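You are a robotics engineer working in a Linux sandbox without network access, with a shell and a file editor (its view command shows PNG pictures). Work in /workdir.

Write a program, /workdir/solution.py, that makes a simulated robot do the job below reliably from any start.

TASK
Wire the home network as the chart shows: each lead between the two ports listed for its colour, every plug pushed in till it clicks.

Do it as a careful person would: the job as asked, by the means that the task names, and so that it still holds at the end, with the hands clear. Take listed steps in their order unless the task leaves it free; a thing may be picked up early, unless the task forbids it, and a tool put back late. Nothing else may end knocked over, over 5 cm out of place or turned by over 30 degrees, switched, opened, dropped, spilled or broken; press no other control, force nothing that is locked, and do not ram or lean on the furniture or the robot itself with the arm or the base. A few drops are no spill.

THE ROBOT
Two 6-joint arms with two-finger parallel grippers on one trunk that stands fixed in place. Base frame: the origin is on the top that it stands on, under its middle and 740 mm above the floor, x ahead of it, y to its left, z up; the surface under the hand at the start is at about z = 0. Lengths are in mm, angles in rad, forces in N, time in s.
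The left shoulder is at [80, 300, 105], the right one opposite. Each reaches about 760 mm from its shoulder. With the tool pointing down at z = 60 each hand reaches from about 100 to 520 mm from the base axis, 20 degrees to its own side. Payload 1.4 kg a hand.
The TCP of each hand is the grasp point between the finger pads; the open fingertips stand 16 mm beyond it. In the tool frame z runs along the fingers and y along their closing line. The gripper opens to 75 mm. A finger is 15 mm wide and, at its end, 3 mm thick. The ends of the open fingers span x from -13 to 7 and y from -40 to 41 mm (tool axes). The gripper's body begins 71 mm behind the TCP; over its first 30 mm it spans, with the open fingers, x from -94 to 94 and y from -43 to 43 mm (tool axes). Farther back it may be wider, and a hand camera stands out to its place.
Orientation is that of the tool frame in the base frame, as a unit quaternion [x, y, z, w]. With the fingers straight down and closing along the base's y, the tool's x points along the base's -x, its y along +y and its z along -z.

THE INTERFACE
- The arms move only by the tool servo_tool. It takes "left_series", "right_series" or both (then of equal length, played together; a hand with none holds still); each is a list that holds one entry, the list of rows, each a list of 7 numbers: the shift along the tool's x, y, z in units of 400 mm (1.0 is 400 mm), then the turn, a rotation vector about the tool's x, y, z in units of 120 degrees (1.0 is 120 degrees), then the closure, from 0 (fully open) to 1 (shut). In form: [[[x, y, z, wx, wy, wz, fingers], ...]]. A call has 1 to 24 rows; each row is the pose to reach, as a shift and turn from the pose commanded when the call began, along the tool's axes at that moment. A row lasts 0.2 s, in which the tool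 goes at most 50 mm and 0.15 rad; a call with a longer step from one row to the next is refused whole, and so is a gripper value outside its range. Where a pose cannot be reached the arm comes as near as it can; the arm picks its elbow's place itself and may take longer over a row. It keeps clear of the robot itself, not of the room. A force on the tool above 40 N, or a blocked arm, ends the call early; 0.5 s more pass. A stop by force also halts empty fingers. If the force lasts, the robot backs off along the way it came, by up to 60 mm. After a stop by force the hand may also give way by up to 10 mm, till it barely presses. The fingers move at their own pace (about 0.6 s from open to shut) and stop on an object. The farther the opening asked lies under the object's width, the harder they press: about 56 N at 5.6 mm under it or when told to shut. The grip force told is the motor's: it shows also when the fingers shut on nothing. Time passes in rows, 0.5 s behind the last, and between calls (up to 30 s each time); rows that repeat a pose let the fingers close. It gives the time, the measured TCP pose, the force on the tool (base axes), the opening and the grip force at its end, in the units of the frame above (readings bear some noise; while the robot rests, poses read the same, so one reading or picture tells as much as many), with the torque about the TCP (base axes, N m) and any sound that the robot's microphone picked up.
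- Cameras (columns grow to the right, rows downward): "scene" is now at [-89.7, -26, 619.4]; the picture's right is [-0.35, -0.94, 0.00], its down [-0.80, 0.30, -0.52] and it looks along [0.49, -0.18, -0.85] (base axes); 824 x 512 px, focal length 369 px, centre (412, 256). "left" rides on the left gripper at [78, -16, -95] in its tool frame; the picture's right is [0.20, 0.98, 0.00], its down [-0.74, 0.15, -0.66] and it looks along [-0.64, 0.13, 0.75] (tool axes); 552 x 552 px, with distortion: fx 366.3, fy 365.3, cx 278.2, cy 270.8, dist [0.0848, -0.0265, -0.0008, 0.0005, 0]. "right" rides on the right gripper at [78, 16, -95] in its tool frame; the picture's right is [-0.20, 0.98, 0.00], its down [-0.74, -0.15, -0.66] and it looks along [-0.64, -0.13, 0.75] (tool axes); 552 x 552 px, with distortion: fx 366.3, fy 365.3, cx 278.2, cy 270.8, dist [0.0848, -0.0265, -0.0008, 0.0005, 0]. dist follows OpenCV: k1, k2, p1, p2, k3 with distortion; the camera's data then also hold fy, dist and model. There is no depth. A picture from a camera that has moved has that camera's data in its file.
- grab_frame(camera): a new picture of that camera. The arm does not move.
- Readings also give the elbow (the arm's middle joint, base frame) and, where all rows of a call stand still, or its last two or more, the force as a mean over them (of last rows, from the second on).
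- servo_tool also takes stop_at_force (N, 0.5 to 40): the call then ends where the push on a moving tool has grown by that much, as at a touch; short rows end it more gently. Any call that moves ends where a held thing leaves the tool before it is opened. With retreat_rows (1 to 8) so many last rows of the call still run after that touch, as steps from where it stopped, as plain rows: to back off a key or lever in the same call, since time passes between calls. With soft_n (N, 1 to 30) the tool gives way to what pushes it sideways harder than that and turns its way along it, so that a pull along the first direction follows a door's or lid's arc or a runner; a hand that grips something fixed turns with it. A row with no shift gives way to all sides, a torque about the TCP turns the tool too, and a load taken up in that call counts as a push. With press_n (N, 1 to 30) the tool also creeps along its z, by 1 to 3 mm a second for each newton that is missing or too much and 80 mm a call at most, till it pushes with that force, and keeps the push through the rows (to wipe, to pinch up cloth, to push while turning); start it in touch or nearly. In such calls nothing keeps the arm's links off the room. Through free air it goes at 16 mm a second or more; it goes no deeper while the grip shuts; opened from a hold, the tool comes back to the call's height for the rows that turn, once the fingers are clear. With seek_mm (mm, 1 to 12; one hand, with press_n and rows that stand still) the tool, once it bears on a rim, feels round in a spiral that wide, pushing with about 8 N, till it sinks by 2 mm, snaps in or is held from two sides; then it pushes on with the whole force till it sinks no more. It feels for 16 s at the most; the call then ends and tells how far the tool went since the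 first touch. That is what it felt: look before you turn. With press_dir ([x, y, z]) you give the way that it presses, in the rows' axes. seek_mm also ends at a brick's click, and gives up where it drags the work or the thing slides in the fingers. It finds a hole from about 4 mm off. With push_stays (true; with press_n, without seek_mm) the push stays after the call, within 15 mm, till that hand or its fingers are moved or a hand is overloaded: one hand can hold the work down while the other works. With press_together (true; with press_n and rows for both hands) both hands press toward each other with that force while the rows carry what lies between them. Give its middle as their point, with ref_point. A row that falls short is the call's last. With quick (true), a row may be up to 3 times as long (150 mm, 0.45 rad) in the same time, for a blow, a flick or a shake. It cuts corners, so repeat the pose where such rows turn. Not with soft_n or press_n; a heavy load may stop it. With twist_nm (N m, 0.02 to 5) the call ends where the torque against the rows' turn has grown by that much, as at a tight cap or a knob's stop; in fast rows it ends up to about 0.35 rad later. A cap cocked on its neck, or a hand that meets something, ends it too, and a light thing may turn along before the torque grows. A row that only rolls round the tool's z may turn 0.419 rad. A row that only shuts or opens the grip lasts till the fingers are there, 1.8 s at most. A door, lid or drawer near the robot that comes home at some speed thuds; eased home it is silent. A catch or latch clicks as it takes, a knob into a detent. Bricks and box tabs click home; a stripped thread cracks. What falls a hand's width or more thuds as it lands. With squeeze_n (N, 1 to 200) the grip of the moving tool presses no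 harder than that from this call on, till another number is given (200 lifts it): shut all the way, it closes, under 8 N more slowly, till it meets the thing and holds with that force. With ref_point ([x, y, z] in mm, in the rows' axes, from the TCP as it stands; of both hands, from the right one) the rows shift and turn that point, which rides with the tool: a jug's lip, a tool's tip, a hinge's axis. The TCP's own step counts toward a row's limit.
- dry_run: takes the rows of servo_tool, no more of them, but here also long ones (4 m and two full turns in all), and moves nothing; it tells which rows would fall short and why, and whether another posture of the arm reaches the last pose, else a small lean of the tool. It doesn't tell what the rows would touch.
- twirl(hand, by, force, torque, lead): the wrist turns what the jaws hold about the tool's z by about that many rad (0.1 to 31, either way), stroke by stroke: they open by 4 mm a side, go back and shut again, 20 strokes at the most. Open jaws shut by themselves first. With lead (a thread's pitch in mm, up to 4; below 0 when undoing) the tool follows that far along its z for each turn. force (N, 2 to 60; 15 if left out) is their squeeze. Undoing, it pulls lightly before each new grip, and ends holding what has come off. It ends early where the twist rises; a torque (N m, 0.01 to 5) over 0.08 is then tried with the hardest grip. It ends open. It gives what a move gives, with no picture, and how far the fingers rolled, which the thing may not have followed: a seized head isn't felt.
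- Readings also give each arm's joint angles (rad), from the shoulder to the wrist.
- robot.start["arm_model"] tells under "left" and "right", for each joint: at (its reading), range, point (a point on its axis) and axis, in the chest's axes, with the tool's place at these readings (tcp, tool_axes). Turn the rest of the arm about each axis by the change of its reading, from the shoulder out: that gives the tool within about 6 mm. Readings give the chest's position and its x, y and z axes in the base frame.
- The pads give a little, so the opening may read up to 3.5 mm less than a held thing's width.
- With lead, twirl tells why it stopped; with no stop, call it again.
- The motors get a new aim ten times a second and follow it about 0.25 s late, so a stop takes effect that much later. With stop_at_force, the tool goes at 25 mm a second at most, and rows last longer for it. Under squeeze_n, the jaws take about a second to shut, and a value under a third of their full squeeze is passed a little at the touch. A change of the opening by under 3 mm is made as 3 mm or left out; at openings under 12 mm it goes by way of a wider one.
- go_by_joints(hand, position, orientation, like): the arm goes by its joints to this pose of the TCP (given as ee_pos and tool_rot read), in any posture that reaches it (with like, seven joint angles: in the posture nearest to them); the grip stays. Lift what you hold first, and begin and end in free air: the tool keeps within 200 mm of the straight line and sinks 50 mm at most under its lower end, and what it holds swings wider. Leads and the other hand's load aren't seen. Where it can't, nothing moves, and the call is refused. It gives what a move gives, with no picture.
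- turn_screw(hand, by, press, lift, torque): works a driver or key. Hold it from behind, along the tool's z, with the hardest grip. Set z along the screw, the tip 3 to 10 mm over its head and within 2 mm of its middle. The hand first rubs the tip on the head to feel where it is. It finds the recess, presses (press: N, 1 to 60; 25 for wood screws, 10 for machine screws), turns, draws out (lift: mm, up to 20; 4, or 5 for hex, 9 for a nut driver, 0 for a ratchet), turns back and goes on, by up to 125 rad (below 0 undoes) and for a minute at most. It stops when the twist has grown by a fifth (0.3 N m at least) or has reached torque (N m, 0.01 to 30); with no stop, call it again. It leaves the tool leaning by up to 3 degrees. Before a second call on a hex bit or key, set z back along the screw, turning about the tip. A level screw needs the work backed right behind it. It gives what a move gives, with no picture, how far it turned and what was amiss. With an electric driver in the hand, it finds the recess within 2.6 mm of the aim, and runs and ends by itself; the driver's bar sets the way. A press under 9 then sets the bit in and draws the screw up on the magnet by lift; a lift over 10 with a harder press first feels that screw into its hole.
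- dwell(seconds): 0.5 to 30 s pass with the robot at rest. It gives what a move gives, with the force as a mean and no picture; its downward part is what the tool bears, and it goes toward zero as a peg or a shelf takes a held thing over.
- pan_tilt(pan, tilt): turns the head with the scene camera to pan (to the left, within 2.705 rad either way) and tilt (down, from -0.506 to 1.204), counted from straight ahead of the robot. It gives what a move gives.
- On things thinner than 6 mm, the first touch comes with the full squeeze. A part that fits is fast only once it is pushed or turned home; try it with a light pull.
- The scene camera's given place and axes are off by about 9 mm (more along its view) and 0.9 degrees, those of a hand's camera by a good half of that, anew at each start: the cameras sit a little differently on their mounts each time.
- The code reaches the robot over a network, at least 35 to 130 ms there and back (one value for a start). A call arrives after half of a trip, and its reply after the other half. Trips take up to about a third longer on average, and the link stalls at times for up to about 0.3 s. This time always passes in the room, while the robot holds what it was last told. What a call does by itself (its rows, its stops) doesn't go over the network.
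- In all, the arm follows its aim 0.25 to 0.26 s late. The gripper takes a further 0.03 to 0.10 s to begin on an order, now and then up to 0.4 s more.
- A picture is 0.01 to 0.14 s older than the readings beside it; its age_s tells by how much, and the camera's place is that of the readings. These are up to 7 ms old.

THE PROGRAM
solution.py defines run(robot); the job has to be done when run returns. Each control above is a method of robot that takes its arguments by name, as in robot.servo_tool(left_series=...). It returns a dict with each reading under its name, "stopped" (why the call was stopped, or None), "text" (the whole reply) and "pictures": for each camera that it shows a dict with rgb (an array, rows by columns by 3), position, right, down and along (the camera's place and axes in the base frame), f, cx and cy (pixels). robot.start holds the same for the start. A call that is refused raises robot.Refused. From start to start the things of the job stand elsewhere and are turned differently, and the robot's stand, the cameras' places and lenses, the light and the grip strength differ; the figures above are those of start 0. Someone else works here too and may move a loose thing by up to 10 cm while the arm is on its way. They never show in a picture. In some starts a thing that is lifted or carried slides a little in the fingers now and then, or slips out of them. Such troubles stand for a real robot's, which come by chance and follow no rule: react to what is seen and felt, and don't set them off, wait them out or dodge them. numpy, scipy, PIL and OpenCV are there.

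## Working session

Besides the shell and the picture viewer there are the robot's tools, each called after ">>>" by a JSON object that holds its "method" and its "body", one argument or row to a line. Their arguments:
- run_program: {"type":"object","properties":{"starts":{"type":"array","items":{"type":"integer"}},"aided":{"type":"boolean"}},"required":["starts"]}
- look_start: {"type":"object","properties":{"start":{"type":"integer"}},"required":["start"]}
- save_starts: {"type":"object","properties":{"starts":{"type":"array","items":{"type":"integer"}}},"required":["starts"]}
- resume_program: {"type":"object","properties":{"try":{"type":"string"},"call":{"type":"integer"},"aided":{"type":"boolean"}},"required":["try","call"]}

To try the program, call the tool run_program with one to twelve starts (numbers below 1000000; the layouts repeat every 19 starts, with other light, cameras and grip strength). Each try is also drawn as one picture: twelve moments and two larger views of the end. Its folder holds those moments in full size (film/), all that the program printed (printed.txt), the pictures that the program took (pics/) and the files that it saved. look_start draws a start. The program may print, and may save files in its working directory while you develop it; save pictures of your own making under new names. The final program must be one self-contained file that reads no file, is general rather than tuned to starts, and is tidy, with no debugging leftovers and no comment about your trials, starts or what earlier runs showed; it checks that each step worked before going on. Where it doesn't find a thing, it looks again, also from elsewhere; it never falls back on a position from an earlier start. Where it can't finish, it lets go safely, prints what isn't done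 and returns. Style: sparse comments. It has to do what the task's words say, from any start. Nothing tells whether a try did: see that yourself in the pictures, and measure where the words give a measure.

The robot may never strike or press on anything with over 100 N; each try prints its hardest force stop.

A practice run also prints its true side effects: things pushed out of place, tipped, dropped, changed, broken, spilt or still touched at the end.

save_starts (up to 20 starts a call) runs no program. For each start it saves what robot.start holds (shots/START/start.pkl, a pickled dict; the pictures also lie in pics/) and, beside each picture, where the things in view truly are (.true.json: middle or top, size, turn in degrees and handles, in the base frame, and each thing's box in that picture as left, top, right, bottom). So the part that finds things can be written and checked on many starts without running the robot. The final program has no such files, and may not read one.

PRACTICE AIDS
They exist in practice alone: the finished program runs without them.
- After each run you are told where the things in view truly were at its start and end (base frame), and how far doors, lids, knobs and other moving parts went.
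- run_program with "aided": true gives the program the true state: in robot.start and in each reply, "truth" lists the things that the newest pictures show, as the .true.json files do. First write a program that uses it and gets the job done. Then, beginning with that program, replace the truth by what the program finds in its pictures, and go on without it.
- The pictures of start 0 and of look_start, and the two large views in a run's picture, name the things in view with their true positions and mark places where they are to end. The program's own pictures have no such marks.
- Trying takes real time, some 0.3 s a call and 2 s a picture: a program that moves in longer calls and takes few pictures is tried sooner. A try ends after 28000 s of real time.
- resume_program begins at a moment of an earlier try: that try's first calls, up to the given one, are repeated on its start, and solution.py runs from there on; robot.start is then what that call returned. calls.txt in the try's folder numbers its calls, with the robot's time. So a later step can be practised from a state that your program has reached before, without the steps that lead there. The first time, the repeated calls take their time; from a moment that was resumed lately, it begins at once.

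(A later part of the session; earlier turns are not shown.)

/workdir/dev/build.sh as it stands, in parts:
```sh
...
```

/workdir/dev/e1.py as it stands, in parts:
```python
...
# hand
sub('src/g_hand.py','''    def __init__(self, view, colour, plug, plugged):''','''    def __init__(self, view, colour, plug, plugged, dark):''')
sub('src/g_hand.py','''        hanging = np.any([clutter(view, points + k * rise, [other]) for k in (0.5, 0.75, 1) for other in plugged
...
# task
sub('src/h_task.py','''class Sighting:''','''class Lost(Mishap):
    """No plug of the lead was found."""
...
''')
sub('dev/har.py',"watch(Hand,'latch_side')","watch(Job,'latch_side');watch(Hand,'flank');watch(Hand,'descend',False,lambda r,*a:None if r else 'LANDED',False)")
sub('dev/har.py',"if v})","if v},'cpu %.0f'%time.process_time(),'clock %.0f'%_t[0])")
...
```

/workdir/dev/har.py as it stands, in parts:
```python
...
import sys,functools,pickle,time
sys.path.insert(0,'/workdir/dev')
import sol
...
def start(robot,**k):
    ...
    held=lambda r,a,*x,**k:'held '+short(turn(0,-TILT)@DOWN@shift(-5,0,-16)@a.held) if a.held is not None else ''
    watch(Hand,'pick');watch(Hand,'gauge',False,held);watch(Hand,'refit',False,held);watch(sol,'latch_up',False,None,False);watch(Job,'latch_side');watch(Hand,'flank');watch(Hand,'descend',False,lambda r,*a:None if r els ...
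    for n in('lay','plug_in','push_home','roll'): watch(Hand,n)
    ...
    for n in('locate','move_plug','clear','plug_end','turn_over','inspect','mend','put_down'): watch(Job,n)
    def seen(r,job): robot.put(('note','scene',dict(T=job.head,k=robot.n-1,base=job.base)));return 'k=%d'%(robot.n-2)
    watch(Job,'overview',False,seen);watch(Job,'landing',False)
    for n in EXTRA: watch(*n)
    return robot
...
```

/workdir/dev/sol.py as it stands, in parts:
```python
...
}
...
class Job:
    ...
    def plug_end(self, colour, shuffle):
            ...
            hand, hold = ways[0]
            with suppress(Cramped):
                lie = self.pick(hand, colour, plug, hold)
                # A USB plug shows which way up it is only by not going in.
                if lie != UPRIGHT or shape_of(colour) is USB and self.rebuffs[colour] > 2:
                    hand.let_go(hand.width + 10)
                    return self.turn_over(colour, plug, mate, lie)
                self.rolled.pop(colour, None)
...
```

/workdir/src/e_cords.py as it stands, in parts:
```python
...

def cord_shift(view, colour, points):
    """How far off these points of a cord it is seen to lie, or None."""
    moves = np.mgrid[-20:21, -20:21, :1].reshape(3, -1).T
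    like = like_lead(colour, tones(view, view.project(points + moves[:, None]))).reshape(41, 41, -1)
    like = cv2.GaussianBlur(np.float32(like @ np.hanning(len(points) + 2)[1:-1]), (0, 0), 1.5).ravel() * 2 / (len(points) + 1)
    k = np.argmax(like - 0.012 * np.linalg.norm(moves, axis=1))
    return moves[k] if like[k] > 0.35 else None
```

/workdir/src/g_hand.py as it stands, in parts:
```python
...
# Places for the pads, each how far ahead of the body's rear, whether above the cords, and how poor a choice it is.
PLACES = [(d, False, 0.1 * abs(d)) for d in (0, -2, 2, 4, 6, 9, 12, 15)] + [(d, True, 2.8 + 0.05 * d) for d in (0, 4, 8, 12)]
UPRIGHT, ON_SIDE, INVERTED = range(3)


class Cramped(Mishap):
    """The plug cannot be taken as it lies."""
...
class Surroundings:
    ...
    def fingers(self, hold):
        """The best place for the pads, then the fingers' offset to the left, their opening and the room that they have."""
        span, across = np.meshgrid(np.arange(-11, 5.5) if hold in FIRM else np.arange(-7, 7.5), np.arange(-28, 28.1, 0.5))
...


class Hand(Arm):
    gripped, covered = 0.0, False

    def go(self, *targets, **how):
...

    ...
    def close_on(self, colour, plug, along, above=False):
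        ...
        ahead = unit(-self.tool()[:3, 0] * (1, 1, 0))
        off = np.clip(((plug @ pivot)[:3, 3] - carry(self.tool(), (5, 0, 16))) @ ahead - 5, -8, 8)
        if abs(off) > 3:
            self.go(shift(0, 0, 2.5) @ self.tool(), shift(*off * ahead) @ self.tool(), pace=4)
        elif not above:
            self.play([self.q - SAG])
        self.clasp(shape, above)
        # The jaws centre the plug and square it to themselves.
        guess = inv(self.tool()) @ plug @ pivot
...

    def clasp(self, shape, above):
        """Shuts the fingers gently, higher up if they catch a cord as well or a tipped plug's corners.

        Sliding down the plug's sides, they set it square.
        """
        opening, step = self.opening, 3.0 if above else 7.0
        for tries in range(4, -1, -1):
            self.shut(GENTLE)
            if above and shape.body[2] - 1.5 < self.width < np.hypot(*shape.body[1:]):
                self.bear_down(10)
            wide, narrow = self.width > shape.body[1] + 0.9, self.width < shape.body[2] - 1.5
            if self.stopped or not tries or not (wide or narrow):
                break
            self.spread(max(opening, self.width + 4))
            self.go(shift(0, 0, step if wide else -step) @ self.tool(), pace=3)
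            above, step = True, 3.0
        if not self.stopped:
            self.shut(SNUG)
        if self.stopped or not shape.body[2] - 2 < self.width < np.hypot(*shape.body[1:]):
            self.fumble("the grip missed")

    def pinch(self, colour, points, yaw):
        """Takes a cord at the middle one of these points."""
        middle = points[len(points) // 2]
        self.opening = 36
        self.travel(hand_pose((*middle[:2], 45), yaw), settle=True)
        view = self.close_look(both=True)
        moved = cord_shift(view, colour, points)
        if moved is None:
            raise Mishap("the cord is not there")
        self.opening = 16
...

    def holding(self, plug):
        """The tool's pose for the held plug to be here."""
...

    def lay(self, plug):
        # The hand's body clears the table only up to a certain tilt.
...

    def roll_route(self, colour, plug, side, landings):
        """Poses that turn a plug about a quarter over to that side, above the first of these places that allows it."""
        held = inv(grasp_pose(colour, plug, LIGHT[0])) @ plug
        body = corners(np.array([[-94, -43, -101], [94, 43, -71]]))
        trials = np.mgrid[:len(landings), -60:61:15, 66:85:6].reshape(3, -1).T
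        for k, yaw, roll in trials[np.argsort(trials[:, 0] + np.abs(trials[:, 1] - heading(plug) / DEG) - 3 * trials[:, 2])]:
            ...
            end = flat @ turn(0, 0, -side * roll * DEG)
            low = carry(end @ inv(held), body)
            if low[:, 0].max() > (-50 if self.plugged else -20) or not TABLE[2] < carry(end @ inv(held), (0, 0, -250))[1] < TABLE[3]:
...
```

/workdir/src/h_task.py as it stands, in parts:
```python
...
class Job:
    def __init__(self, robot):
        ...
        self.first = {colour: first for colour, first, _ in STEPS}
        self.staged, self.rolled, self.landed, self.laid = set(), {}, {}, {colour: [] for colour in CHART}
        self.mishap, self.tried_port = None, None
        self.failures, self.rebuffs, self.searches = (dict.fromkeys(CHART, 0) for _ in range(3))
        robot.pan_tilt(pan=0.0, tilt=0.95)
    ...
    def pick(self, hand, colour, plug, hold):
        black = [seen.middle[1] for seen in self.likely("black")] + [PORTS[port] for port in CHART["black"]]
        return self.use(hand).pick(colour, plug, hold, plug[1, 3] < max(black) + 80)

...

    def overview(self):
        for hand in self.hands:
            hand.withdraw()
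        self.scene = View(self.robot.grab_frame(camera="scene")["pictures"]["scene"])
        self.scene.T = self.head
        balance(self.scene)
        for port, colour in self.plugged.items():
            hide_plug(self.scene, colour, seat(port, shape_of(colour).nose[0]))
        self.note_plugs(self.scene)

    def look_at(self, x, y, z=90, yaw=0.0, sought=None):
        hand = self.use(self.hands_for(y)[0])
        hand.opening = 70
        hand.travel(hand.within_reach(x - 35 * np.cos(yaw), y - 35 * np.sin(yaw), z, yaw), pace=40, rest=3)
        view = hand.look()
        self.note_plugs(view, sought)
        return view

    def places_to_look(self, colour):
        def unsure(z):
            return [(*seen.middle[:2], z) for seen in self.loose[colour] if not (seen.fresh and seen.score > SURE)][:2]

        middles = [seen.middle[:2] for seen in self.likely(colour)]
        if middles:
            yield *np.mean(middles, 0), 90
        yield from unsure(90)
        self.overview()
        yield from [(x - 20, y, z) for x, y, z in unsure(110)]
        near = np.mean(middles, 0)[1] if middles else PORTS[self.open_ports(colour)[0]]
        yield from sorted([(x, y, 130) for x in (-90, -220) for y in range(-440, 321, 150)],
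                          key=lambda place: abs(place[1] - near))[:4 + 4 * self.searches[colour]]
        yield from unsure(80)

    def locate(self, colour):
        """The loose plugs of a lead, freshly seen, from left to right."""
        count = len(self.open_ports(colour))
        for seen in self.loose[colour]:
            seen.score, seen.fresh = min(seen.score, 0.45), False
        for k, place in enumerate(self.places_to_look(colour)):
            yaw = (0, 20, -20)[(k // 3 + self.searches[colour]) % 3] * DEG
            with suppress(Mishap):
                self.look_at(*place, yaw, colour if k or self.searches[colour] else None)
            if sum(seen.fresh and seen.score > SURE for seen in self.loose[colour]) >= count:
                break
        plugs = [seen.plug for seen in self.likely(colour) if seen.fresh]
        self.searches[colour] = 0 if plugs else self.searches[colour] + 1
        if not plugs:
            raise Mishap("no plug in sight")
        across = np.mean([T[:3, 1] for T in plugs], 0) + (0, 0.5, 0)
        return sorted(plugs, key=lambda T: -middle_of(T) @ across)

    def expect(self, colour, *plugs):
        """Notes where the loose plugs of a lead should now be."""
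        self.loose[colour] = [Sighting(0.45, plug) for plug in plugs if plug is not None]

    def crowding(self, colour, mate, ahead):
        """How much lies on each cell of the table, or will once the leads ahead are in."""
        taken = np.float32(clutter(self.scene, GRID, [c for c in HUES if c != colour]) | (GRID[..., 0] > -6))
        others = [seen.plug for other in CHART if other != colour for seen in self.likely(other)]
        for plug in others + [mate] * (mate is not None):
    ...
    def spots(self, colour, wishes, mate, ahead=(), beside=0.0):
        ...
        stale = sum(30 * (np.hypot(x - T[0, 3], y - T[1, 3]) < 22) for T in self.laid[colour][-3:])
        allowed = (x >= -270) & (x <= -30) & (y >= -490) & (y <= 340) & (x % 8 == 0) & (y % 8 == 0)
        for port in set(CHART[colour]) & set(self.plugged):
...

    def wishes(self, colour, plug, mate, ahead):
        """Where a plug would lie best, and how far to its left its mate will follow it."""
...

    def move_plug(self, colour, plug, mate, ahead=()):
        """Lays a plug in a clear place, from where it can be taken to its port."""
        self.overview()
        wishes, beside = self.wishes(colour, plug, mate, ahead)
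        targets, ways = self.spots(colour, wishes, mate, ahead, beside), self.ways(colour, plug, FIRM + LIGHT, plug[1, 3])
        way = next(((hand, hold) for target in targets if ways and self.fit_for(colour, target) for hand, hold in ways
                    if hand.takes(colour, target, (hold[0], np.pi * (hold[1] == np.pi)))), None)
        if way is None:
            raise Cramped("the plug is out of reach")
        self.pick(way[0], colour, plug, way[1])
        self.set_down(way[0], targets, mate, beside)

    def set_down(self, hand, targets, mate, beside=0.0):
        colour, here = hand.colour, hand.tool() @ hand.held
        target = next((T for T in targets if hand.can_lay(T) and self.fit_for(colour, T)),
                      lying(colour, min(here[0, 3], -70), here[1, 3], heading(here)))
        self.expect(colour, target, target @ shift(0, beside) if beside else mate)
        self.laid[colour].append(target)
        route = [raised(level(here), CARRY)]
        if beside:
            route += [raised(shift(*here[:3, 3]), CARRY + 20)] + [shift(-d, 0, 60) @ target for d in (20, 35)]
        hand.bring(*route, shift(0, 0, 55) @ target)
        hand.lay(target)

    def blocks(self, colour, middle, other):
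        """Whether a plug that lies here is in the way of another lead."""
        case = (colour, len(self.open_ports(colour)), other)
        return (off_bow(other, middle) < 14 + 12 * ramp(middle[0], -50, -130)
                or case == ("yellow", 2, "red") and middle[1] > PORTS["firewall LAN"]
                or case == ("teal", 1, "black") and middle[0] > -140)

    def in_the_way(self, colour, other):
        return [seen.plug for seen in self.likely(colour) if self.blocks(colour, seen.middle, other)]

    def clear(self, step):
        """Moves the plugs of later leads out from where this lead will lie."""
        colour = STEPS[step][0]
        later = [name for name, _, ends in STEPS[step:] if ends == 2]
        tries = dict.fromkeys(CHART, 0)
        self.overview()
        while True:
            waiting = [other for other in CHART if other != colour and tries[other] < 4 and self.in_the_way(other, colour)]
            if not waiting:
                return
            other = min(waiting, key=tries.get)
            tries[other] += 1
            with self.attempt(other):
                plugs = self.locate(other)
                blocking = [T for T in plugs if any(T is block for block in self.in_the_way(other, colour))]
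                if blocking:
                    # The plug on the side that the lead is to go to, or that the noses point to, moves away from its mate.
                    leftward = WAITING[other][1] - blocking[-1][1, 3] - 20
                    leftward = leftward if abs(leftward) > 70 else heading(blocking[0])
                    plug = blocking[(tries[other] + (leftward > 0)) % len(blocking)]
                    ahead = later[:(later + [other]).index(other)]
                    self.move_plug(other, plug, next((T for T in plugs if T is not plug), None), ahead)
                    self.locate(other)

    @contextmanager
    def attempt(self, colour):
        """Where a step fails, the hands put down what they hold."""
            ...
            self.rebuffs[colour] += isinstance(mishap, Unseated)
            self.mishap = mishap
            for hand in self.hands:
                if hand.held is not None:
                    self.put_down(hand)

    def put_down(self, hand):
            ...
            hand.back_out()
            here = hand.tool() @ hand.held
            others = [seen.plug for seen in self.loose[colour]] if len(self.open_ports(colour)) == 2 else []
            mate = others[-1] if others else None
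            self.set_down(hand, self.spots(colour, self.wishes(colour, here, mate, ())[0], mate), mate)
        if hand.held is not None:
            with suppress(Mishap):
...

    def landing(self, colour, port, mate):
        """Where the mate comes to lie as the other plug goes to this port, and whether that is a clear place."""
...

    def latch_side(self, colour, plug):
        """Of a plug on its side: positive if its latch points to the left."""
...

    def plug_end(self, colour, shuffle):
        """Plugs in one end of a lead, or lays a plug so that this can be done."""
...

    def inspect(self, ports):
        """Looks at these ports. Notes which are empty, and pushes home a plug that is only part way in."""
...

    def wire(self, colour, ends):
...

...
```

View /workdir/v/m.png

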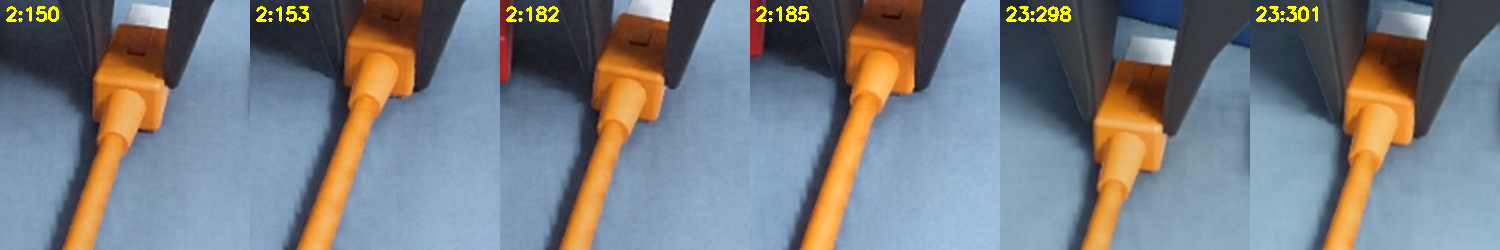

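```bash
cd /workdir; cat > /tmp/e2.py <<'EOF'
import sys; sys.path.insert(0,'/workdir/dev')
from ed import *
G='src/g_hand.py'
between(G,"PLACES = ","UPRIGHT, ON_SIDE",'''PLACES = [(d, False, 0.1 * abs(d - 3)) for d in (-1, 1, 3, 5, 8, 12)] + [(d, True, 2 + 0.1 * abs(d - 6)) for d in (3, 6, 9, 12)]
''')
sub(G,"    gripped, covered = 0.0, False\n","    gripped, covered = 0.0, False\n")
between(G,"        off = np.clip(((plug @ pivot)","        self.clasp",'''        off = np.clip(((plug @ pivot)[:3, 3] - carry(self.tool(), (5, 0, 16))) @ ahead - 5, -8, 8)
        if abs(off) > 3.5:
            there = shift(*off * ahead) @ self.tool()
            self.go(shift(0, 0, 4) @ self.tool(), shift(0, 0, 4) @ there, there, pace=3)
        elif not above:
            self.play([self.q - SAG])
''')
between(G,"    def clasp(self","    def pinch",'''    def clasp(self, shape, above):
        """Shuts the fingers gently: higher up if they catch a cord as well, lower if they catch nothing."""
        opening, diagonal = self.opening, np.hypot(*shape.body[1:])
        for step in (3.5 if above else 7.0, 3.0, 2.0, 0):
            self.shut(GENTLE)
            if shape.body[1] + 0.6 < self.width < diagonal:
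                # Sliding down the sides of a tipped plug, they set it square.
                self.move(shift(0, 0, 3) @ self.tool(), pace=3, rest=0)
                self.bear_down(10)
            wide, narrow = self.width > shape.body[1] + 0.6, self.width < shape.body[2] - 1.5
            if self.stopped or not step or not (wide or narrow and self.tips() > 3):
                break
            self.spread(max(opening, self.width + 4))
            self.go(shift(0, 0, step if wide else -step) @ self.tool(), pace=3)
        if not self.stopped:
            self.shut(SNUG)
        if self.stopped or not shape.body[2] - 2 < self.width < diagonal:
            self.fumble("the grip missed")

    def retake(self, plug):
        """Sets the held plug down here and takes it anew, firmly. The open fingers keep it from springing away."""
        self.lower(plug)
        self.held = None
        self.spread(self.width + 7)
        grasp = grasp_pose(self.colour, plug, along=3)
        self.go(shift(0, 0, 2) @ grasp, pace=10, rest=0)
        self.go(shift(0, 0, -5) @ grasp, pace=5)
        return self.close_on(self.colour, plug, 3)

''')
between(G,"    def pinch(self","    def holding",'''    def pinch(self, colour, points, yaw, reach):
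        """Takes a cord at the middle one of these points, which lead toward a nose that is so far ahead."""
        middle, way = points[len(points) // 2], points[-1] - points[0]
        self.opening = 36
        self.travel(hand_pose((*middle[:2], 50), yaw), settle=True)
        view = self.close_look(both=True)
        moved = cord_shift(view, colour, points)
        if moved is None:
            raise Mishap("the cord is not there")
        self.opening = 16
        x, y, _ = carry(self.tool() @ inv(view.tool), middle + moved)
        self.descend(hand_pose((x, y, 16), yaw), True, 7)
        self.play([self.q - SAG])
        self.shut(2 * GENTLE)
        if self.stopped or not 1.5 < self.width < 7:
            self.fumble("the grip missed")
        self.held = inv(self.tool()) @ lying(colour, x, y, np.arctan2(way[1], way[0])) @ shift(reach)
        self.colour, self.gripped, self.covered = colour, 0.0, True

''')
between(G,"    def lay(self","    def roll_route",'''    def lower(self, plug):
        # The hand's body clears the table only up to a certain tilt.
        plug = plug @ turn(0, max(np.arccos(np.clip(-self.holding(plug)[2, 2], -1, 1)) - 35 * DEG, 0))
        self.go(self.holding(shift(0, 0, 14) @ plug), self.holding(plug), pace=10)

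    def lay(self, plug):
        self.lower(plug)
        self.let_go(self.width + 10)

''')
sub(G,"        body = corners(np.array([[-94, -43, -101], [94, 43, -71]]))\n","")
sub(G,"low = carry(end @ inv(held), body)","low = carry(end @ inv(held), HAND_BODY)")
sub(G,"UPRIGHT, ON_SIDE, INVERTED = range(3)\n","UPRIGHT, ON_SIDE, INVERTED = range(3)\nHAND_BODY = corners(np.array([[-94, -43, -101], [94, 43, -71]]))\nFINGERS = corners(np.array([[-25, -46, -71], [12, 46, 22]]))\n")
sub(G,'''        """The best place for the pads, then the fingers' offset to the left, their opening and the room that they have."""''','''        """The best place for the pads, then the fingers' offset to the left, their opening and their room."""''')
C='src/e_cords.py'
between(C,"def cord_shift",None,'''def cord_shift(view, colour, points):
    """How far to the side of these points a cord is seen to lie, or None."""
    aside = np.arange(-14, 14.1, 0.5)
    moves = aside[:, None] * unit(np.cross((0, 0, 1), points[-1] - points[0]))
    like = gaussian_filter1d(like_lead(colour, tones(view, view.project(points + moves[:, None]))).mean(1), 3)
    k = np.argmax(like - 0.015 * np.abs(aside))
    return moves[k] if like[k] > 0.35 else None
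''')
T='src/h_task.py'
sub(T,'''        self.staged, self.rolled, self.landed, self.laid = set(), {}, {}, {colour: [] for colour in CHART}
        self.mishap, self.tried_port = None, None
''','''        self.rolled, self.landed, self.laid = {}, {}, {colour: [] for colour in CHART}
        self.mishap = self.tried_port = self.scene = self.maps = self.located = None
''')
sub(T,'''        return self.use(hand).pick(''','''        self.scene = self.located = None
        return self.use(hand).pick(''')
between(T,"    def overview(self","    def look_at",'''    def overview(self):
        """Looks at the whole table, unless nothing has been touched since the last time."""
        if self.scene:
            return
        for hand in self.hands:
            hand.withdraw()
        self.scene = view = View(self.robot.grab_frame(camera="scene")["pictures"]["scene"])
        view.T = self.head
        for hand in self.hands:
            view.hide(carry(inv(view.T) @ hand.tool(), FINGERS))
        balance(view)
        self.maps = lead_maps(view, GRID)
        for port, colour in self.plugged.items():
            hide_plug(view, colour, seat(port, shape_of(colour).nose[0]))
        self.note_plugs(view)

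    def cord(self, colour, plug=None):
        """The line of a lead, from behind this plug or else from the end that is plugged in."""
        leeway = 12 if plug is None else 4
        if plug is None:
            plug = seat(next(port for port in CHART[colour] if port in self.plugged), 17)
        starts = [(*carry(plug, (-45, y, 0))[:2], heading(plug) + np.pi) for y in range(-leeway, leeway + 1, 2)]
        return trace(self.maps, colour, np.array(starts), 2 * leg_length(colour) - 45)

''')
between(T,"    def places_to_look(self","    def expect",'''    def places_to_look(self, colour):
        def unsure(z):
            return [(*seen.middle[:2], z) for seen in self.loose[colour] if not (seen.fresh and seen.score > SURE)][:2]

        for z in (90, 110):
            self.overview()
            line = self.cord(colour) if len(self.open_ports(colour)) == 1 else []
            middles = [line[-4]] if len(line) > 25 else [seen.middle for seen in self.likely(colour)]
            if middles:
                yield *np.mean(middles, 0)[:2], z
            yield from unsure(z)
            self.scene = None
        near = np.mean(middles, 0)[1] if middles else PORTS[self.open_ports(colour)[0]]
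        yield from sorted([(x, y, 130) for x in (-90, -220) for y in range(-440, 321, 150)],
                          key=lambda place: abs(place[1] - near))[:2 + 5 * self.searches[colour]]
        yield from unsure(80)

    def locate(self, colour):
        """The loose plugs of a lead, freshly seen, from left to right."""
        if self.located != colour:
            self.search(colour)
        plugs = [seen.plug for seen in self.likely(colour) if seen.fresh]
        self.searches[colour] = 0 if plugs else self.searches[colour] + 1
        across = sum(T[:3, 1] for T in plugs) + np.eye(3)[1]
        return sorted(plugs, key=lambda T: -middle_of(T) @ across)

    def search(self, colour):
        for seen in self.loose[colour]:
            seen.score, seen.fresh = min(seen.score, 0.45), False
        for k, place in enumerate(self.places_to_look(colour)):
            yaw = (0, 20, -20)[(k // 2 + self.searches[colour]) % 3] * DEG
            with suppress(Mishap):
                self.look_at(*place, yaw, colour if k or self.searches[colour] else None)
            if sum(seen.fresh and seen.score > SURE for seen in self.loose[colour]) >= len(self.open_ports(colour)):
                break
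        self.located = colour

    def crossed(self, colour, left, right):
        """Whether the legs of a lead cross, so that the plug on the left belongs on the right."""
        if wrap(heading(left) - heading(right)) < 12 * DEG:
            return False
        self.overview()
        line = self.cord(colour, left)
        ways = np.unwrap(np.arctan2(*np.diff(line, axis=0).T[1::-1]))
        return len(line) > 35 and np.linalg.norm(line[-4] - middle_of(right)) < 30 and ways[-1] - ways[0] < -2

''')
between(T,"    def crowding(self","        others = [seen.plug for other",'''    def other_leads(self, colour):
        return np.float32(np.max([self.maps[other] for other in CHART if other != colour], 0) > 0.5)

    def crowding(self, colour, mate, ahead):
        """How much lies on each cell of the table, or will once the leads ahead are in."""
        taken = self.other_leads(colour) + (GRID[..., 0] > -6)
''')
between(T,"        allowed = (x >= -270)","    def wishes",'''        allowed = (x >= -270) & (x <= -30) & (y >= -490) & (y <= 340) & (x % 4 == 0) & (y % 4 == 0)
        options = []
        for k, wish in enumerate(wishes):
            around = np.moveaxis(np.mgrid[-80:81:2, -80:81:2, 0:1][..., 0], 0, -1) @ wish[:3, :3]
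            footprint = (np.abs(around[..., 0] + 24) < 27) & (np.abs(around[..., 1] - beside / 2) < 16 + abs(beside) / 2)
            cost = 2 * cv2.filter2D(taken, -1, np.float32(footprint)) + np.hypot(x - wish[0, 3], y - wish[1, 3]) + stale + 6 * k
            if mate is not None and not beside:
                cost += 3 * np.maximum(25 - (y - mate[1, 3]) * np.sign(wish[1, 3] - mate[1, 3]), 0)
            slack = allowed.copy()
            for port in set(CHART[colour]) & set(self.plugged):
                slack &= np.linalg.norm(GRID - 110 * wish[:3, 0] - (-40, PORTS[port], 0), axis=-1) < cord_length(colour) - 100
            options += zip(cost[slack], x[slack], y[slack], [heading(wish)] * slack.sum())
        best = {}
        for _, x, y, yaw in sorted(options):
            best.setdefault((x // 20, y // 20, yaw), (x, y, yaw))
        return [lying(colour, *option) for option in list(best.values())[:120]]

''')
between(T,"    def move_plug(self","    def blocks",'''    def move_plug(self, colour, plug, mate, ahead=()):
        """Lays a plug in a clear place, from where it can be taken to its port."""
        self.overview()
        wishes, beside = self.wishes(colour, plug, mate, ahead)
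        targets, ways = self.spots(colour, wishes, mate, ahead, beside), self.ways(colour, plug, FIRM + LIGHT, plug[1, 3])
        way = next(((hand, hold) for target in targets if ways and self.fit_for(colour, target) for hand, hold in ways
                    if hand.takes(colour, target, (hold[0], np.pi * (hold[1] == np.pi)))), None)
        if way is None:
            return self.fetch(colour, plug, mate, ahead)
        self.pick(way[0], colour, plug, way[1])
        self.set_down(way[0], targets, mate, beside)

    def fetch(self, colour, plug, mate, ahead=()):
        """Draws a plug that cannot be taken, or is not in sight, into the open by its cord."""
        self.overview()
        if plug is not None:
            line, beyond = self.cord(colour, plug)[::-1], 45
        elif len(self.open_ports(colour)) == 1:
            line = self.cord(colour)
            beyond = 2 * leg_length(colour) - 45 - STEP * len(line)
        else:
            raise Mishap("no plug in sight")
        reach = beyond + STEP * np.arange(len(line))[::-1]
        cost = (60 * on_grid(cv2.blur(self.other_leads(colour), (11, 11)), line) + 0.06 * reach
                + 12 * ramp(line[:, 0], -110, -50) + 3 * np.cos(reach / 8 + 2 * self.failures[colour]))
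        for k in np.argsort(cost):
            if not (2 <= k < len(line) - 2 and 60 < reach[k] < leg_length(colour) - 30 and line[k, 0] < -65):
                continue
            way = np.arctan2(*(line[k + 2] - line[k - 2])[1::-1])
            for hand, yaw in [(hand, way + a) for hand in self.hands_for(line[k, 1]) for a in (0, np.pi)]:
                if all(hand.reaches(hand_pose((*line[k, :2], z), yaw)) for z in (16, CRUISE)):
                    self.scene = self.located = None
                    self.use(hand).pinch(colour, line[k - 2:k + 3], yaw, reach[k])
                    return self.set_down(hand, self.targets(hand, mate, ahead), mate)
        raise Cramped("the cord is out of reach")

    def targets(self, hand, mate, ahead=()):
        """Places for the plug that this hand holds."""
        return self.spots(hand.colour, self.wishes(hand.colour, hand.tool() @ hand.held, mate, ahead)[0], mate, ahead)

    def set_down(self, hand, targets, mate, beside=0.0):
        colour, here = hand.colour, hand.tool() @ hand.held
        target = next((T for T in targets if hand.can_lay(T) and self.fit_for(colour, T)), None)
        if target is None:
            unturned = lying(colour, min(here[0, 3], -90), here[1, 3], heading(here))
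            partly = [shift(*T[:3, 3]) @ turn(heading(here) + share * wrap(heading(T) - heading(here)))
                      for share in (0.7, 0.4, 0) for T in targets[:12]]
            target = next((T for T in partly if hand.can_lay(T)), unturned)
        self.expect(colour, target, target @ shift(0, beside) if beside else mate)
        self.laid[colour].append(target)
        route = [raised(level(here), CARRY)]
        if beside:
            route += [raised(shift(*here[:3, 3]), CARRY + 20)] + [shift(-d, 0, 60) @ target for d in (20, 35)]
        hand.bring(*route, shift(0, 0, 55) @ target)
        hand.lay(target)

''')
between(T,"        tries = dict.fromkeys(CHART, 0)","    @contextmanager",'''        tries = dict.fromkeys(CHART, 0)
        self.overview()
        while True:
            waiting = [other for other in CHART if other != colour and tries[other] < 3 and self.in_the_way(other, colour)]
            if not waiting:
                return
            other = self.located if self.located in waiting and not self.mishap else min(waiting, key=tries.get)
            tries[other] += 1
            with self.attempt(other):
                plugs = self.locate(other)
                blocking = [T for T in plugs if any(T is block for block in self.in_the_way(other, colour))]
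                if blocking:
                    # The plug on the side that the lead is to go to, or that the noses point to, moves away from its mate.
                    leftward = WAITING[other][1] - blocking[-1][1, 3] - 20
                    leftward = leftward if abs(leftward) > 70 else heading(blocking[0])
                    plug = blocking[(int(tries[other]) + (leftward > 0)) % len(blocking)]
                    ahead = later[:(later + [other]).index(other)]
                    self.move_plug(other, plug, next((T for T in plugs if T is not plug), None), ahead)
                    tries[other] += 0.5
                    self.locate(other)

''')
sub(T,'''            self.mishap = mishap
''','''            self.mishap, self.scene, self.located = mishap, None, None
''')
between(T,"            here = hand.tool() @ hand.held\n            others","        if hand.held is not None:\n            with",'''            others = [seen.plug for seen in self.loose[colour]] if len(self.open_ports(colour)) == 2 else []
            mate = others[-1] if others else None
            self.set_down(hand, self.targets(hand, mate), mate)
''')
between(T,"    def landing(self","    def latch_side","")
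between(T,"    def plug_end(self","    def inspect",'''    def take(self, colour, plug, mate, port):
        """Takes a firm hold of a plug with a hand that reaches the port. Gives the hand and which way up the plug is."""
        ways = [(hand, hold) for hand, hold in self.ways(colour, plug, FIRM + LIGHT[:3], (plug[1, 3] + 2 * PORTS[port]) / 3)
                if hand.reaches(grasp_pose(colour, seat(port, 15)))]
        if not ways:
            raise Cramped("the plug is out of reach")
        hand, hold = ways[0]
        lie = self.pick(hand, colour, plug, hold)
        self.expect(colour, mate)
        if lie == UPRIGHT and hold not in FIRM:
            target = next((T for T in self.targets(hand, mate) if hand.takes(colour, T) and hand.can_lay(T)), None)
            if target is None:
                raise Mishap("no place to change the hold")
            hand.bring(raised(level(plug), 60), raised(target, 60))
            lie, plug = hand.retake(target), target
        return hand, lie, plug

    def plug_end(self, colour, setbacks):
        """Plugs in one end of a lead, or lays a plug so that this can be done. True if it has turned a plug over."""
        plugs, ports = self.locate(colour), self.open_ports(colour)
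        if not plugs:
            return self.fetch(colour, None, None)
        if len(plugs) == 2 and self.crossed(colour, *plugs):
            plugs.reverse()
        if colour in self.landed:
            landed = self.landed.pop(colour)
            self.first[colour] = int(np.argmin([np.linalg.norm(middle_of(T) - landed) for T in plugs]))
        end = self.first[colour] % len(ports)
        plug, port = plugs[min(end, len(plugs) - 1)], ports[end]
        mate = next((T for T in plugs if T is not plug), None)
        if setbacks % 5 in (2, 4):
            return (self.move_plug if setbacks % 5 == 2 else self.fetch)(colour, plug, mate)
        try:
            hand, lie, plug = self.take(colour, plug, mate, port)
        except Cramped:
            return self.move_plug(colour, plug, mate)
        # A USB plug shows which way up it is only by not going in.
        if lie != UPRIGHT or shape_of(colour) is USB and self.rebuffs[colour] > 2:
            hand.let_go(hand.width + 10)
            self.expect(colour, plug, mate)
            self.turn_over(colour, plug, mate, lie)
            return True
        self.rolled.pop(colour, None)
        route = [raised(level(plug), CARRY)]
        if mate is not None and abs(mate[1, 3] - plug[1, 3]) < 100:
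            route.append(shift(min(plug[0, 3], -30), plug[1, 3] + np.clip(PORTS[port] - plug[1, 3], -120, 120), CARRY))
        hand.bring(*route, shift(-30, PORTS[port], 72))
        self.tried_port = port
        return hand.plug_in(port)

''')
between(T,"    def wire(self","    def run(self",'''    def wire(self, colour, ends):
        setbacks = 0
        for _ in range(16):
            missing = len(self.open_ports(colour))
            if 2 - missing >= ends or self.searches[colour] > 2:
                break
            turned = self.tried_port = None
            with self.attempt(colour):
                turned = self.plug_end(colour, setbacks)
            if self.mishap and self.tried_port:
                self.inspect([self.tried_port])
            setbacks = 0 if turned or self.tried_port else setbacks + 1
            if setbacks % 5 == 3:
                self.first[colour] = 1 - self.first[colour]
                self.rolled.pop(colour, None)
        self.searches[colour] = 0

''')
H='dev/har.py'
sub(H,";watch(Job,'landing',False)",";watch(Job,'crossed',False,lambda r,*a:'' if r else None);watch(Job,'fetch');watch(Hand,'retake');watch(Job,'cord',False,lambda r,*a:'%d %s'%(len(r)*STEP,short(r[-1,:2])))")
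sub(H,"    def seen(r,job): robot.put","    def seen(r,job):\n        if hasattr(job.scene,'k'): return None\n        job.scene.k=0;robot.put")
sub(H,"watch(Hand,'pick');","watch(Hand,'pick');watch(Hand,'hover',False,lambda r,h,c,*a:robot.put(('plug',r[0].k,dict(T=r[0].T,P=r[1],colour=c,final=1))));")
EOF
python3 /tmp/e2.py; sh dev/build.sh; grep -n "height" src/b_edges.py; cat dev/su.py dev/mis.sh
```

```text
unused local face_template {'height'}
long lines [1456]
114:    for left, right, height, _ in DEVICES.values():
116:        o.line((0, left + 3, height), (0, right - 3, height), (0, 0, 1), CASE, count, 2.0)
118:        o.line((0, left, 0), (0, left, height), (0, 1, 0), CASE, 7, 1.5)
119:        o.line((0, right, 0), (0, right, height), (0, -1, 0), CASE, 7, 1.5)
149:    for left, right, height, colour in DEVICES.values():
# python3 su.py RUN [from] [count] [colour]: one line per pick; runs of clean insertions are folded
import sys,re,glob
run=sys.argv[1];a=int(sys.argv[2]) if len(sys.argv)>2 else 0;n=int(sys.argv[3]) if len(sys.argv)>3 else 40;only=sys.argv[4] if len(sys.argv)>4 else None
def P(s):
    v=[float(x) for x in s.replace('|','').split()];return '<%.0f %.0f %.0f|%.0f %.0f>'%tuple(v[:5])
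out=[];cur=None;prev=False
for l in open(glob.glob(f'/workdir/runs/{run}*')[0]+'/trace.txt'):
    w=l.split()
    if len(w)<3 or not w[0].isdigit(): continue
    k=int(w[0]);m=re.findall(r'<(.*?)>',l)
    if 'MISHAP' in l:
        if not prev and out: out[-1]+=' !!'+w[2]+':'+l.split('MISHAP')[1].strip().replace('the ','').replace('plug ','')[:16]
        prev=True;continue
    prev=False
    if w[2]=='pick' and w[3] in 'LR':
        h=re.search(r'\(([-\d.]+),([-\d.]+)\)',l).groups()
        out.append(f'{k} {w[4]} {w[3]} {P(m[0])}'+(' light' if float(h[0])<.3 else '')+(' h%.0f'%(float(h[1])*57.3) if float(h[1]) else '')+(' ANY' if 'ANY' in l else ''))
    elif not out: continue
    elif w[2]=='fingers':
        v=w[4].strip('()').split(',');out[-1]+=(' at%s'%v[0] if v[0]!='0' else '')+(' shallow' if v[1] not in('0','False') else '')+(' room%.1f'%float(v[4]) if float(v[4])<4 else '')+(' COV' if 'COV' in l else '')
    elif 'LANDED' in l: out[-1]+=' L'
    elif w[2]=='shut': out[-1]+=' w'+w[-1]
    elif w[2]=='pick' and w[3]=='->' and w[4]!='0': out[-1]+=' '+['','SIDE','INV'][int(w[4])]
    elif w[2] in('lay','roll') and w[3] in 'LR': out[-1]+=f' {w[2]}{P(m[-1])}'
    elif w[2]=='plug_in' and w[3] in 'LR': out[-1]+=' > '+w[4][:2]+w[5][:3]
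    elif w[2]=='rock': out[-1]+='*' if 'snap' in l else '.'
    elif w[2]=='push_home' and w[3] in 'LR': out[-1]+=' push'
    elif w[2]=='flank' and w[3]=='->': out[-1]+=' flank'+w[4]
    elif w[2]=='mend' and 'MIS' not in l: out[-1]+=' MEND '+w[3][:2]+w[4][:3]
    elif w[2]=='play' and 'STOP' in l: out[-1]+=' STOP'
    elif w[2]=='play' and 'heard' in l: out[-1]+=' ('+l.split('heard')[1].strip()[:14]+')'
    elif w[2]=='shortfall' and w[7] not in('0.00','None') and float(w[7])>1.5: out[-1]+=f' short:{w[4][:2]}{w[5][:3]}={w[7]}'
res=[]
for o in out:
    if int(o.split()[0])<a or only and only not in o: continue
    g=re.fullmatch(r'(\d+) (\w+) [LR] <[^>]*>(?: h\S+| at\S+| COV| ANY)* w\S+ (?:> (\w+)\.*\*|(lay)<[^>]*>)',o)
    if g and not only:
        s=g[2][:3]+'>'+(g[3] or 'lay')
        if res and res[-1].startswith('ok'): res[-1]+=' '+s
        else: res.append('ok '+g[1]+' '+s)
    else: res.append(o)
print('\n'.join(res[:n]))
# sh dev/mis.sh NNN : innermost mishaps per start
for d in /workdir/runs/$1_*; do echo "${d##*start}: $(awk '/MISHAP/{if(!p){s=$0;sub(/^ *[0-9]+ +[0-9]+ +/,"",s);sub(/ MISHAP/,":",s);print s};p=1;next}{p=0}' $d/trace.txt | sort | uniq -c | sort -rn | awk '{$1=$1};1' | tr '\n' ';') LANDED $(grep -c LANDED $d/trace.txt) moves $(grep -c ' lay [LR]' $d/trace.txt)"; done
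```

```bash
cd /workdir; cat > /tmp/e3.py <<'EOF'
import sys; sys.path.insert(0,'/workdir/dev')
from ed import *
T='src/h_task.py'
sub(T,'''        if way is None:
            return self.fetch(colour, plug, mate, ahead)
        self.pick(way[0], colour, plug, way[1])
        self.set_down(way[0], targets, mate, beside)
''','''        if way:
            with suppress(Cramped):
                self.pick(way[0], colour, plug, way[1])
                return self.set_down(way[0], targets, mate, beside)
        return self.fetch(colour, plug, mate, ahead)
''')
sub('src/b_edges.py',"for left, right, height, colour in DEVICES","for left, right, _, colour in DEVICES")
S='dev/su.py'
sub(S,"if v[0]!='0' else","if v[0]!='3' else")
sub(S,"    elif w[2]=='shut': out[-1]+=' w'+w[-1]\n","    elif w[2]=='shut':\n        if w[4]!='20': out[-1]+=' w'+w[-3]+('@%.0f'%float(w[-1]) if abs(float(w[-1]))>3 else '')\n    elif w[2]=='bear_down': out[-1]+=' BEAR'+w[-3]\n    elif w[2]=='retake' and w[3] in 'LR': out[-1]+=' RETAKE'+P(m[-1])\n    elif w[2]=='crossed': out[-1]+=' [next CROSSED]'\n    elif w[2]=='offset': out[-1]+=','\n")
sub(S,"    elif not out: continue","    elif w[2]=='fetch' and w[3]!='->': out.append(f'{k} {w[3]} FETCH '+(P(m[0]) if m else ''))\n    elif not out: continue")
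sub(S,"    if int(o.split()[0])<a","    o=re.sub(r',{2,3}\\.,(?=[.*]*\\*)','',o)\n    if int(o.split()[0])<a")
EOF
python3 /tmp/e3.py; sh dev/build.sh; sed -n 1456p dev/sol.py
cat > dev/x39.py <<'EOF'
import har
from har import *
def act(job):
    o=inv(job.base)[:2,3]
    job.wire('orange' if o[0]>475 else 'red',2)
    c='yellow' if o[0]>475 else 'orange'
    with job.attempt(c):
        P=job.locate(c);job.fetch(c,P[0],P[1])
    job.wire('purple',1)
    with job.attempt('purple'): job.fetch('purple',None,None)
    ways=Job.ways
    Job.ways=lambda s,c,p,holds,y:ways(s,c,p,[h for h in holds if h not in FIRM],y)
    job.wire('purple',2)
def run(robot): har.main(robot,act,limit=900)
EOF
printf 'import sys\nsys.path.insert(0,"/workdir/dev")\nfrom x39 import run\n' > solution.py
```

```text
long lines [1456]
            if low[:, 0].max() > (-50 if self.plugged else -20) or not TABLE[2] < carry(end @ inv(held), (0, 0, -250))[1] < TABLE[3]:
```

>>> {"method": "run_program", "body": {
  "starts": [3,8,13]
}}

```text
start 3: the program ran to its end; ended at 905 s after 493 calls; force stops 0; side effects: none; picture: runs/040_start3/film.png
truly, at the start (base frame, mm): red patch lead middle [300.0, 239.0, 3.0]; red plug middle [397.0, 226.0, 6.0], turned -110.0 degrees; red plug middle [384.0, 188.0, 6.0], turned -110.0 degrees; yellow patch lead middle [298.0, 328.0, 3.0]; yellow plug middle [395.0, 312.0, 6.0], turned -111.0 degrees; yellow plug middle [380.0, 275.0, 6.0], turned -111.0 degrees; green patch lead middle [272.0, -71.0, 3.0]; green plug middle [380.0, -38.0, 6.0], turned -83.0 degrees; green plug middle [385.0, -78.0, 6.0], turned -83.0 degrees; orange patch lead middle [337.0, 143.0, 4.0]; orange plug middle [447.0, 154.0, 7.0], turned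 102.0 degrees; orange plug middle [443.0, 126.0, 6.0], turned 73.0 degrees; blue patch lead middle [349.0, 57.0, 3.0]; blue plug middle [457.0, 35.0, 6.0], turned -111.0 degrees; blue plug middle [452.0, 10.0, 6.0], turned -107.0 degrees; pink patch lead middle [213.0, -183.0, 3.0]
truly, at the end (base frame, mm): red patch lead middle [301.0, 241.0, 3.0]; red plug middle [397.0, 226.0, 6.0], turned -110.0 degrees; red plug middle [387.0, 195.0, 6.0], turned -109.0 degrees; yellow patch lead middle [298.0, 328.0, 3.0]; yellow plug middle [395.0, 312.0, 6.0], turned -111.0 degrees; yellow plug middle [380.0, 275.0, 6.0], turned -111.0 degrees; green patch lead middle [272.0, -71.0, 3.0]; green plug middle [380.0, -38.0, 6.0], turned -83.0 degrees; green plug middle [385.0, -78.0, 6.0], turned -83.0 degrees; orange patch lead middle [324.0, 61.0, 6.0]; orange plug middle [423.0, 126.0, 6.0], turned 136.0 degrees; orange plug middle [337.0, 183.0, 6.0], turned 171.0 degrees; blue patch lead middle [349.0, 57.0, 3.0]; blue plug middle [457.0, 35.0, 6.0], turned -112.0 degrees; blue plug middle [452.0, 10.0, 6.0], turned -107.0 degrees; pink patch lead middle [213.0, -183.0, 3.0]
TIME LIMIT
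plugged 0 failures {} cpu 97 clock 902

start 8: the program ran to its end; ended at 465 s after 248 calls; force stops 0; side effects: none; picture: runs/040_start8/film.png
truly, at the start (base frame, mm): red patch lead middle [339.0, 275.0, 3.0]; red plug middle [435.0, 295.0, 6.0], turned -90.0 degrees; red plug middle [435.0, 255.0, 6.0], turned -90.0 degrees; yellow patch lead middle [366.0, 334.0, 3.0]; yellow plug middle [456.0, 373.0, 6.0], turned -79.0 degrees; yellow plug middle [464.0, 334.0, 6.0], turned -79.0 degrees; green patch lead middle [274.0, 51.0, 6.0]; green plug middle [378.0, 14.0, 6.0], turned -121.0 degrees; green plug middle [362.0, -23.0, 6.0], turned -121.0 degrees; orange patch lead middle [299.0, 117.0, 15.0]; orange plug middle [386.0, 187.0, 8.0], turned -141.0 degrees; orange plug middle [400.0, 161.0, 7.0], turned -154.0 degrees; blue patch lead middle [352.0, 104.0, 3.0]; blue plug middle [461.0, 76.0, 6.0], turned -114.0 degrees; blue plug middle [444.0, 40.0, 6.0], turned -114.0 degrees; pink patch lead middle [335.0, -270.0, 5.0]
truly, at the end (base frame, mm): red patch lead middle [339.0, 273.0, 3.0]; red plug middle [434.0, 295.0, 6.0], turned -89.0 degrees; red plug middle [435.0, 261.0, 6.0], turned -87.0 degrees; yellow patch lead middle [237.0, 249.0, 16.0]; yellow plug middle [318.0, 306.0, 7.0], turned -33.0 degrees; yellow plug middle [335.0, 234.0, 9.0], turned -7.0 degrees; green patch lead middle [293.0, 20.0, 6.0]; green plug middle [405.0, 3.0, 7.0], turned -115.0 degrees; green plug middle [384.0, -51.0, 7.0], turned -112.0 degrees; orange patch lead middle [391.0, 17.0, 18.0]; orange plug middle [478.0, -77.0, 28.0], turned -92.0 degrees; orange plug middle [478.0, 109.0, 28.0], turned -88.0 degrees; blue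 patch lead middle [346.0, 83.0, 3.0]; blue plug middle [461.0, 76.0, 6.0], turned -107.0 degrees; blue plug middle [447.0, 38.0, 6.0], turned -100.0 degrees; pink patch lead middle [335.0, -271.0, 5.0]
plugged 4 failures {} cpu 64 clock 458

start 13: the program ran to its end; ended at 435 s after 235 calls; force stops 0; side effects: none; picture: runs/040_start13/film.png
truly, at the start (base frame, mm): red patch lead middle [295.0, 224.0, 20.0]; red plug middle [392.0, 219.0, 9.0], turned 177.0 degrees; red plug middle [378.0, 180.0, 7.0], turned -152.0 degrees; yellow patch lead middle [317.0, 263.0, 3.0]; yellow plug middle [397.0, 319.0, 6.0], turned -68.0 degrees; yellow plug middle [413.0, 282.0, 6.0], turned -67.0 degrees; green patch lead middle [228.0, -40.0, 4.0]; green plug middle [341.0, -24.0, 6.0], turned -89.0 degrees; green plug middle [337.0, -53.0, 6.0], turned -86.0 degrees; orange patch lead middle [241.0, 129.0, 3.0]; orange plug middle [352.0, 152.0, 6.0], turned -89.0 degrees; orange plug middle [353.0, 112.0, 6.0], turned -89.0 degrees; blue patch lead middle [290.0, 9.0, 3.0]; blue plug middle [387.0, 56.0, 6.0], turned -64.0 degrees; blue plug middle [405.0, 20.0, 6.0], turned -64.0 degrees; pink patch lead middle [304.0, -180.0, 3.0]
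truly, at the end (base frame, mm): red patch lead middle [342.0, 304.0, 19.0]; red plug middle [428.0, 332.0, 29.0], turned -90.0 degrees; red plug middle [428.0, 259.0, 28.0], turned -93.0 degrees; yellow patch lead middle [317.0, 263.0, 3.0]; yellow plug middle [397.0, 319.0, 6.0], turned -68.0 degrees; yellow plug middle [413.0, 282.0, 6.0], turned -67.0 degrees; green patch lead middle [259.0, -80.0, 6.0]; green plug middle [352.0, -27.0, 7.0], turned 128.0 degrees; green plug middle [365.0, -55.0, 6.0], turned 95.0 degrees; orange patch lead middle [141.0, 169.0, 16.0]; orange plug middle [252.0, 171.0, 8.0], turned -179.0 degrees; orange plug middle [245.0, 131.0, 7.0], turned -53.0 degrees; blue patch lead middle [293.0, 11.0, 3.0]; blue plug middle [392.0, 56.0, 6.0], turned -61.0 degrees; blue plug middle [406.0, 20.0, 6.0], turned -63.0 degrees; pink patch lead middle [302.0, -185.0, 3.0]
plugged 4 failures {} cpu 58 clock 429
```

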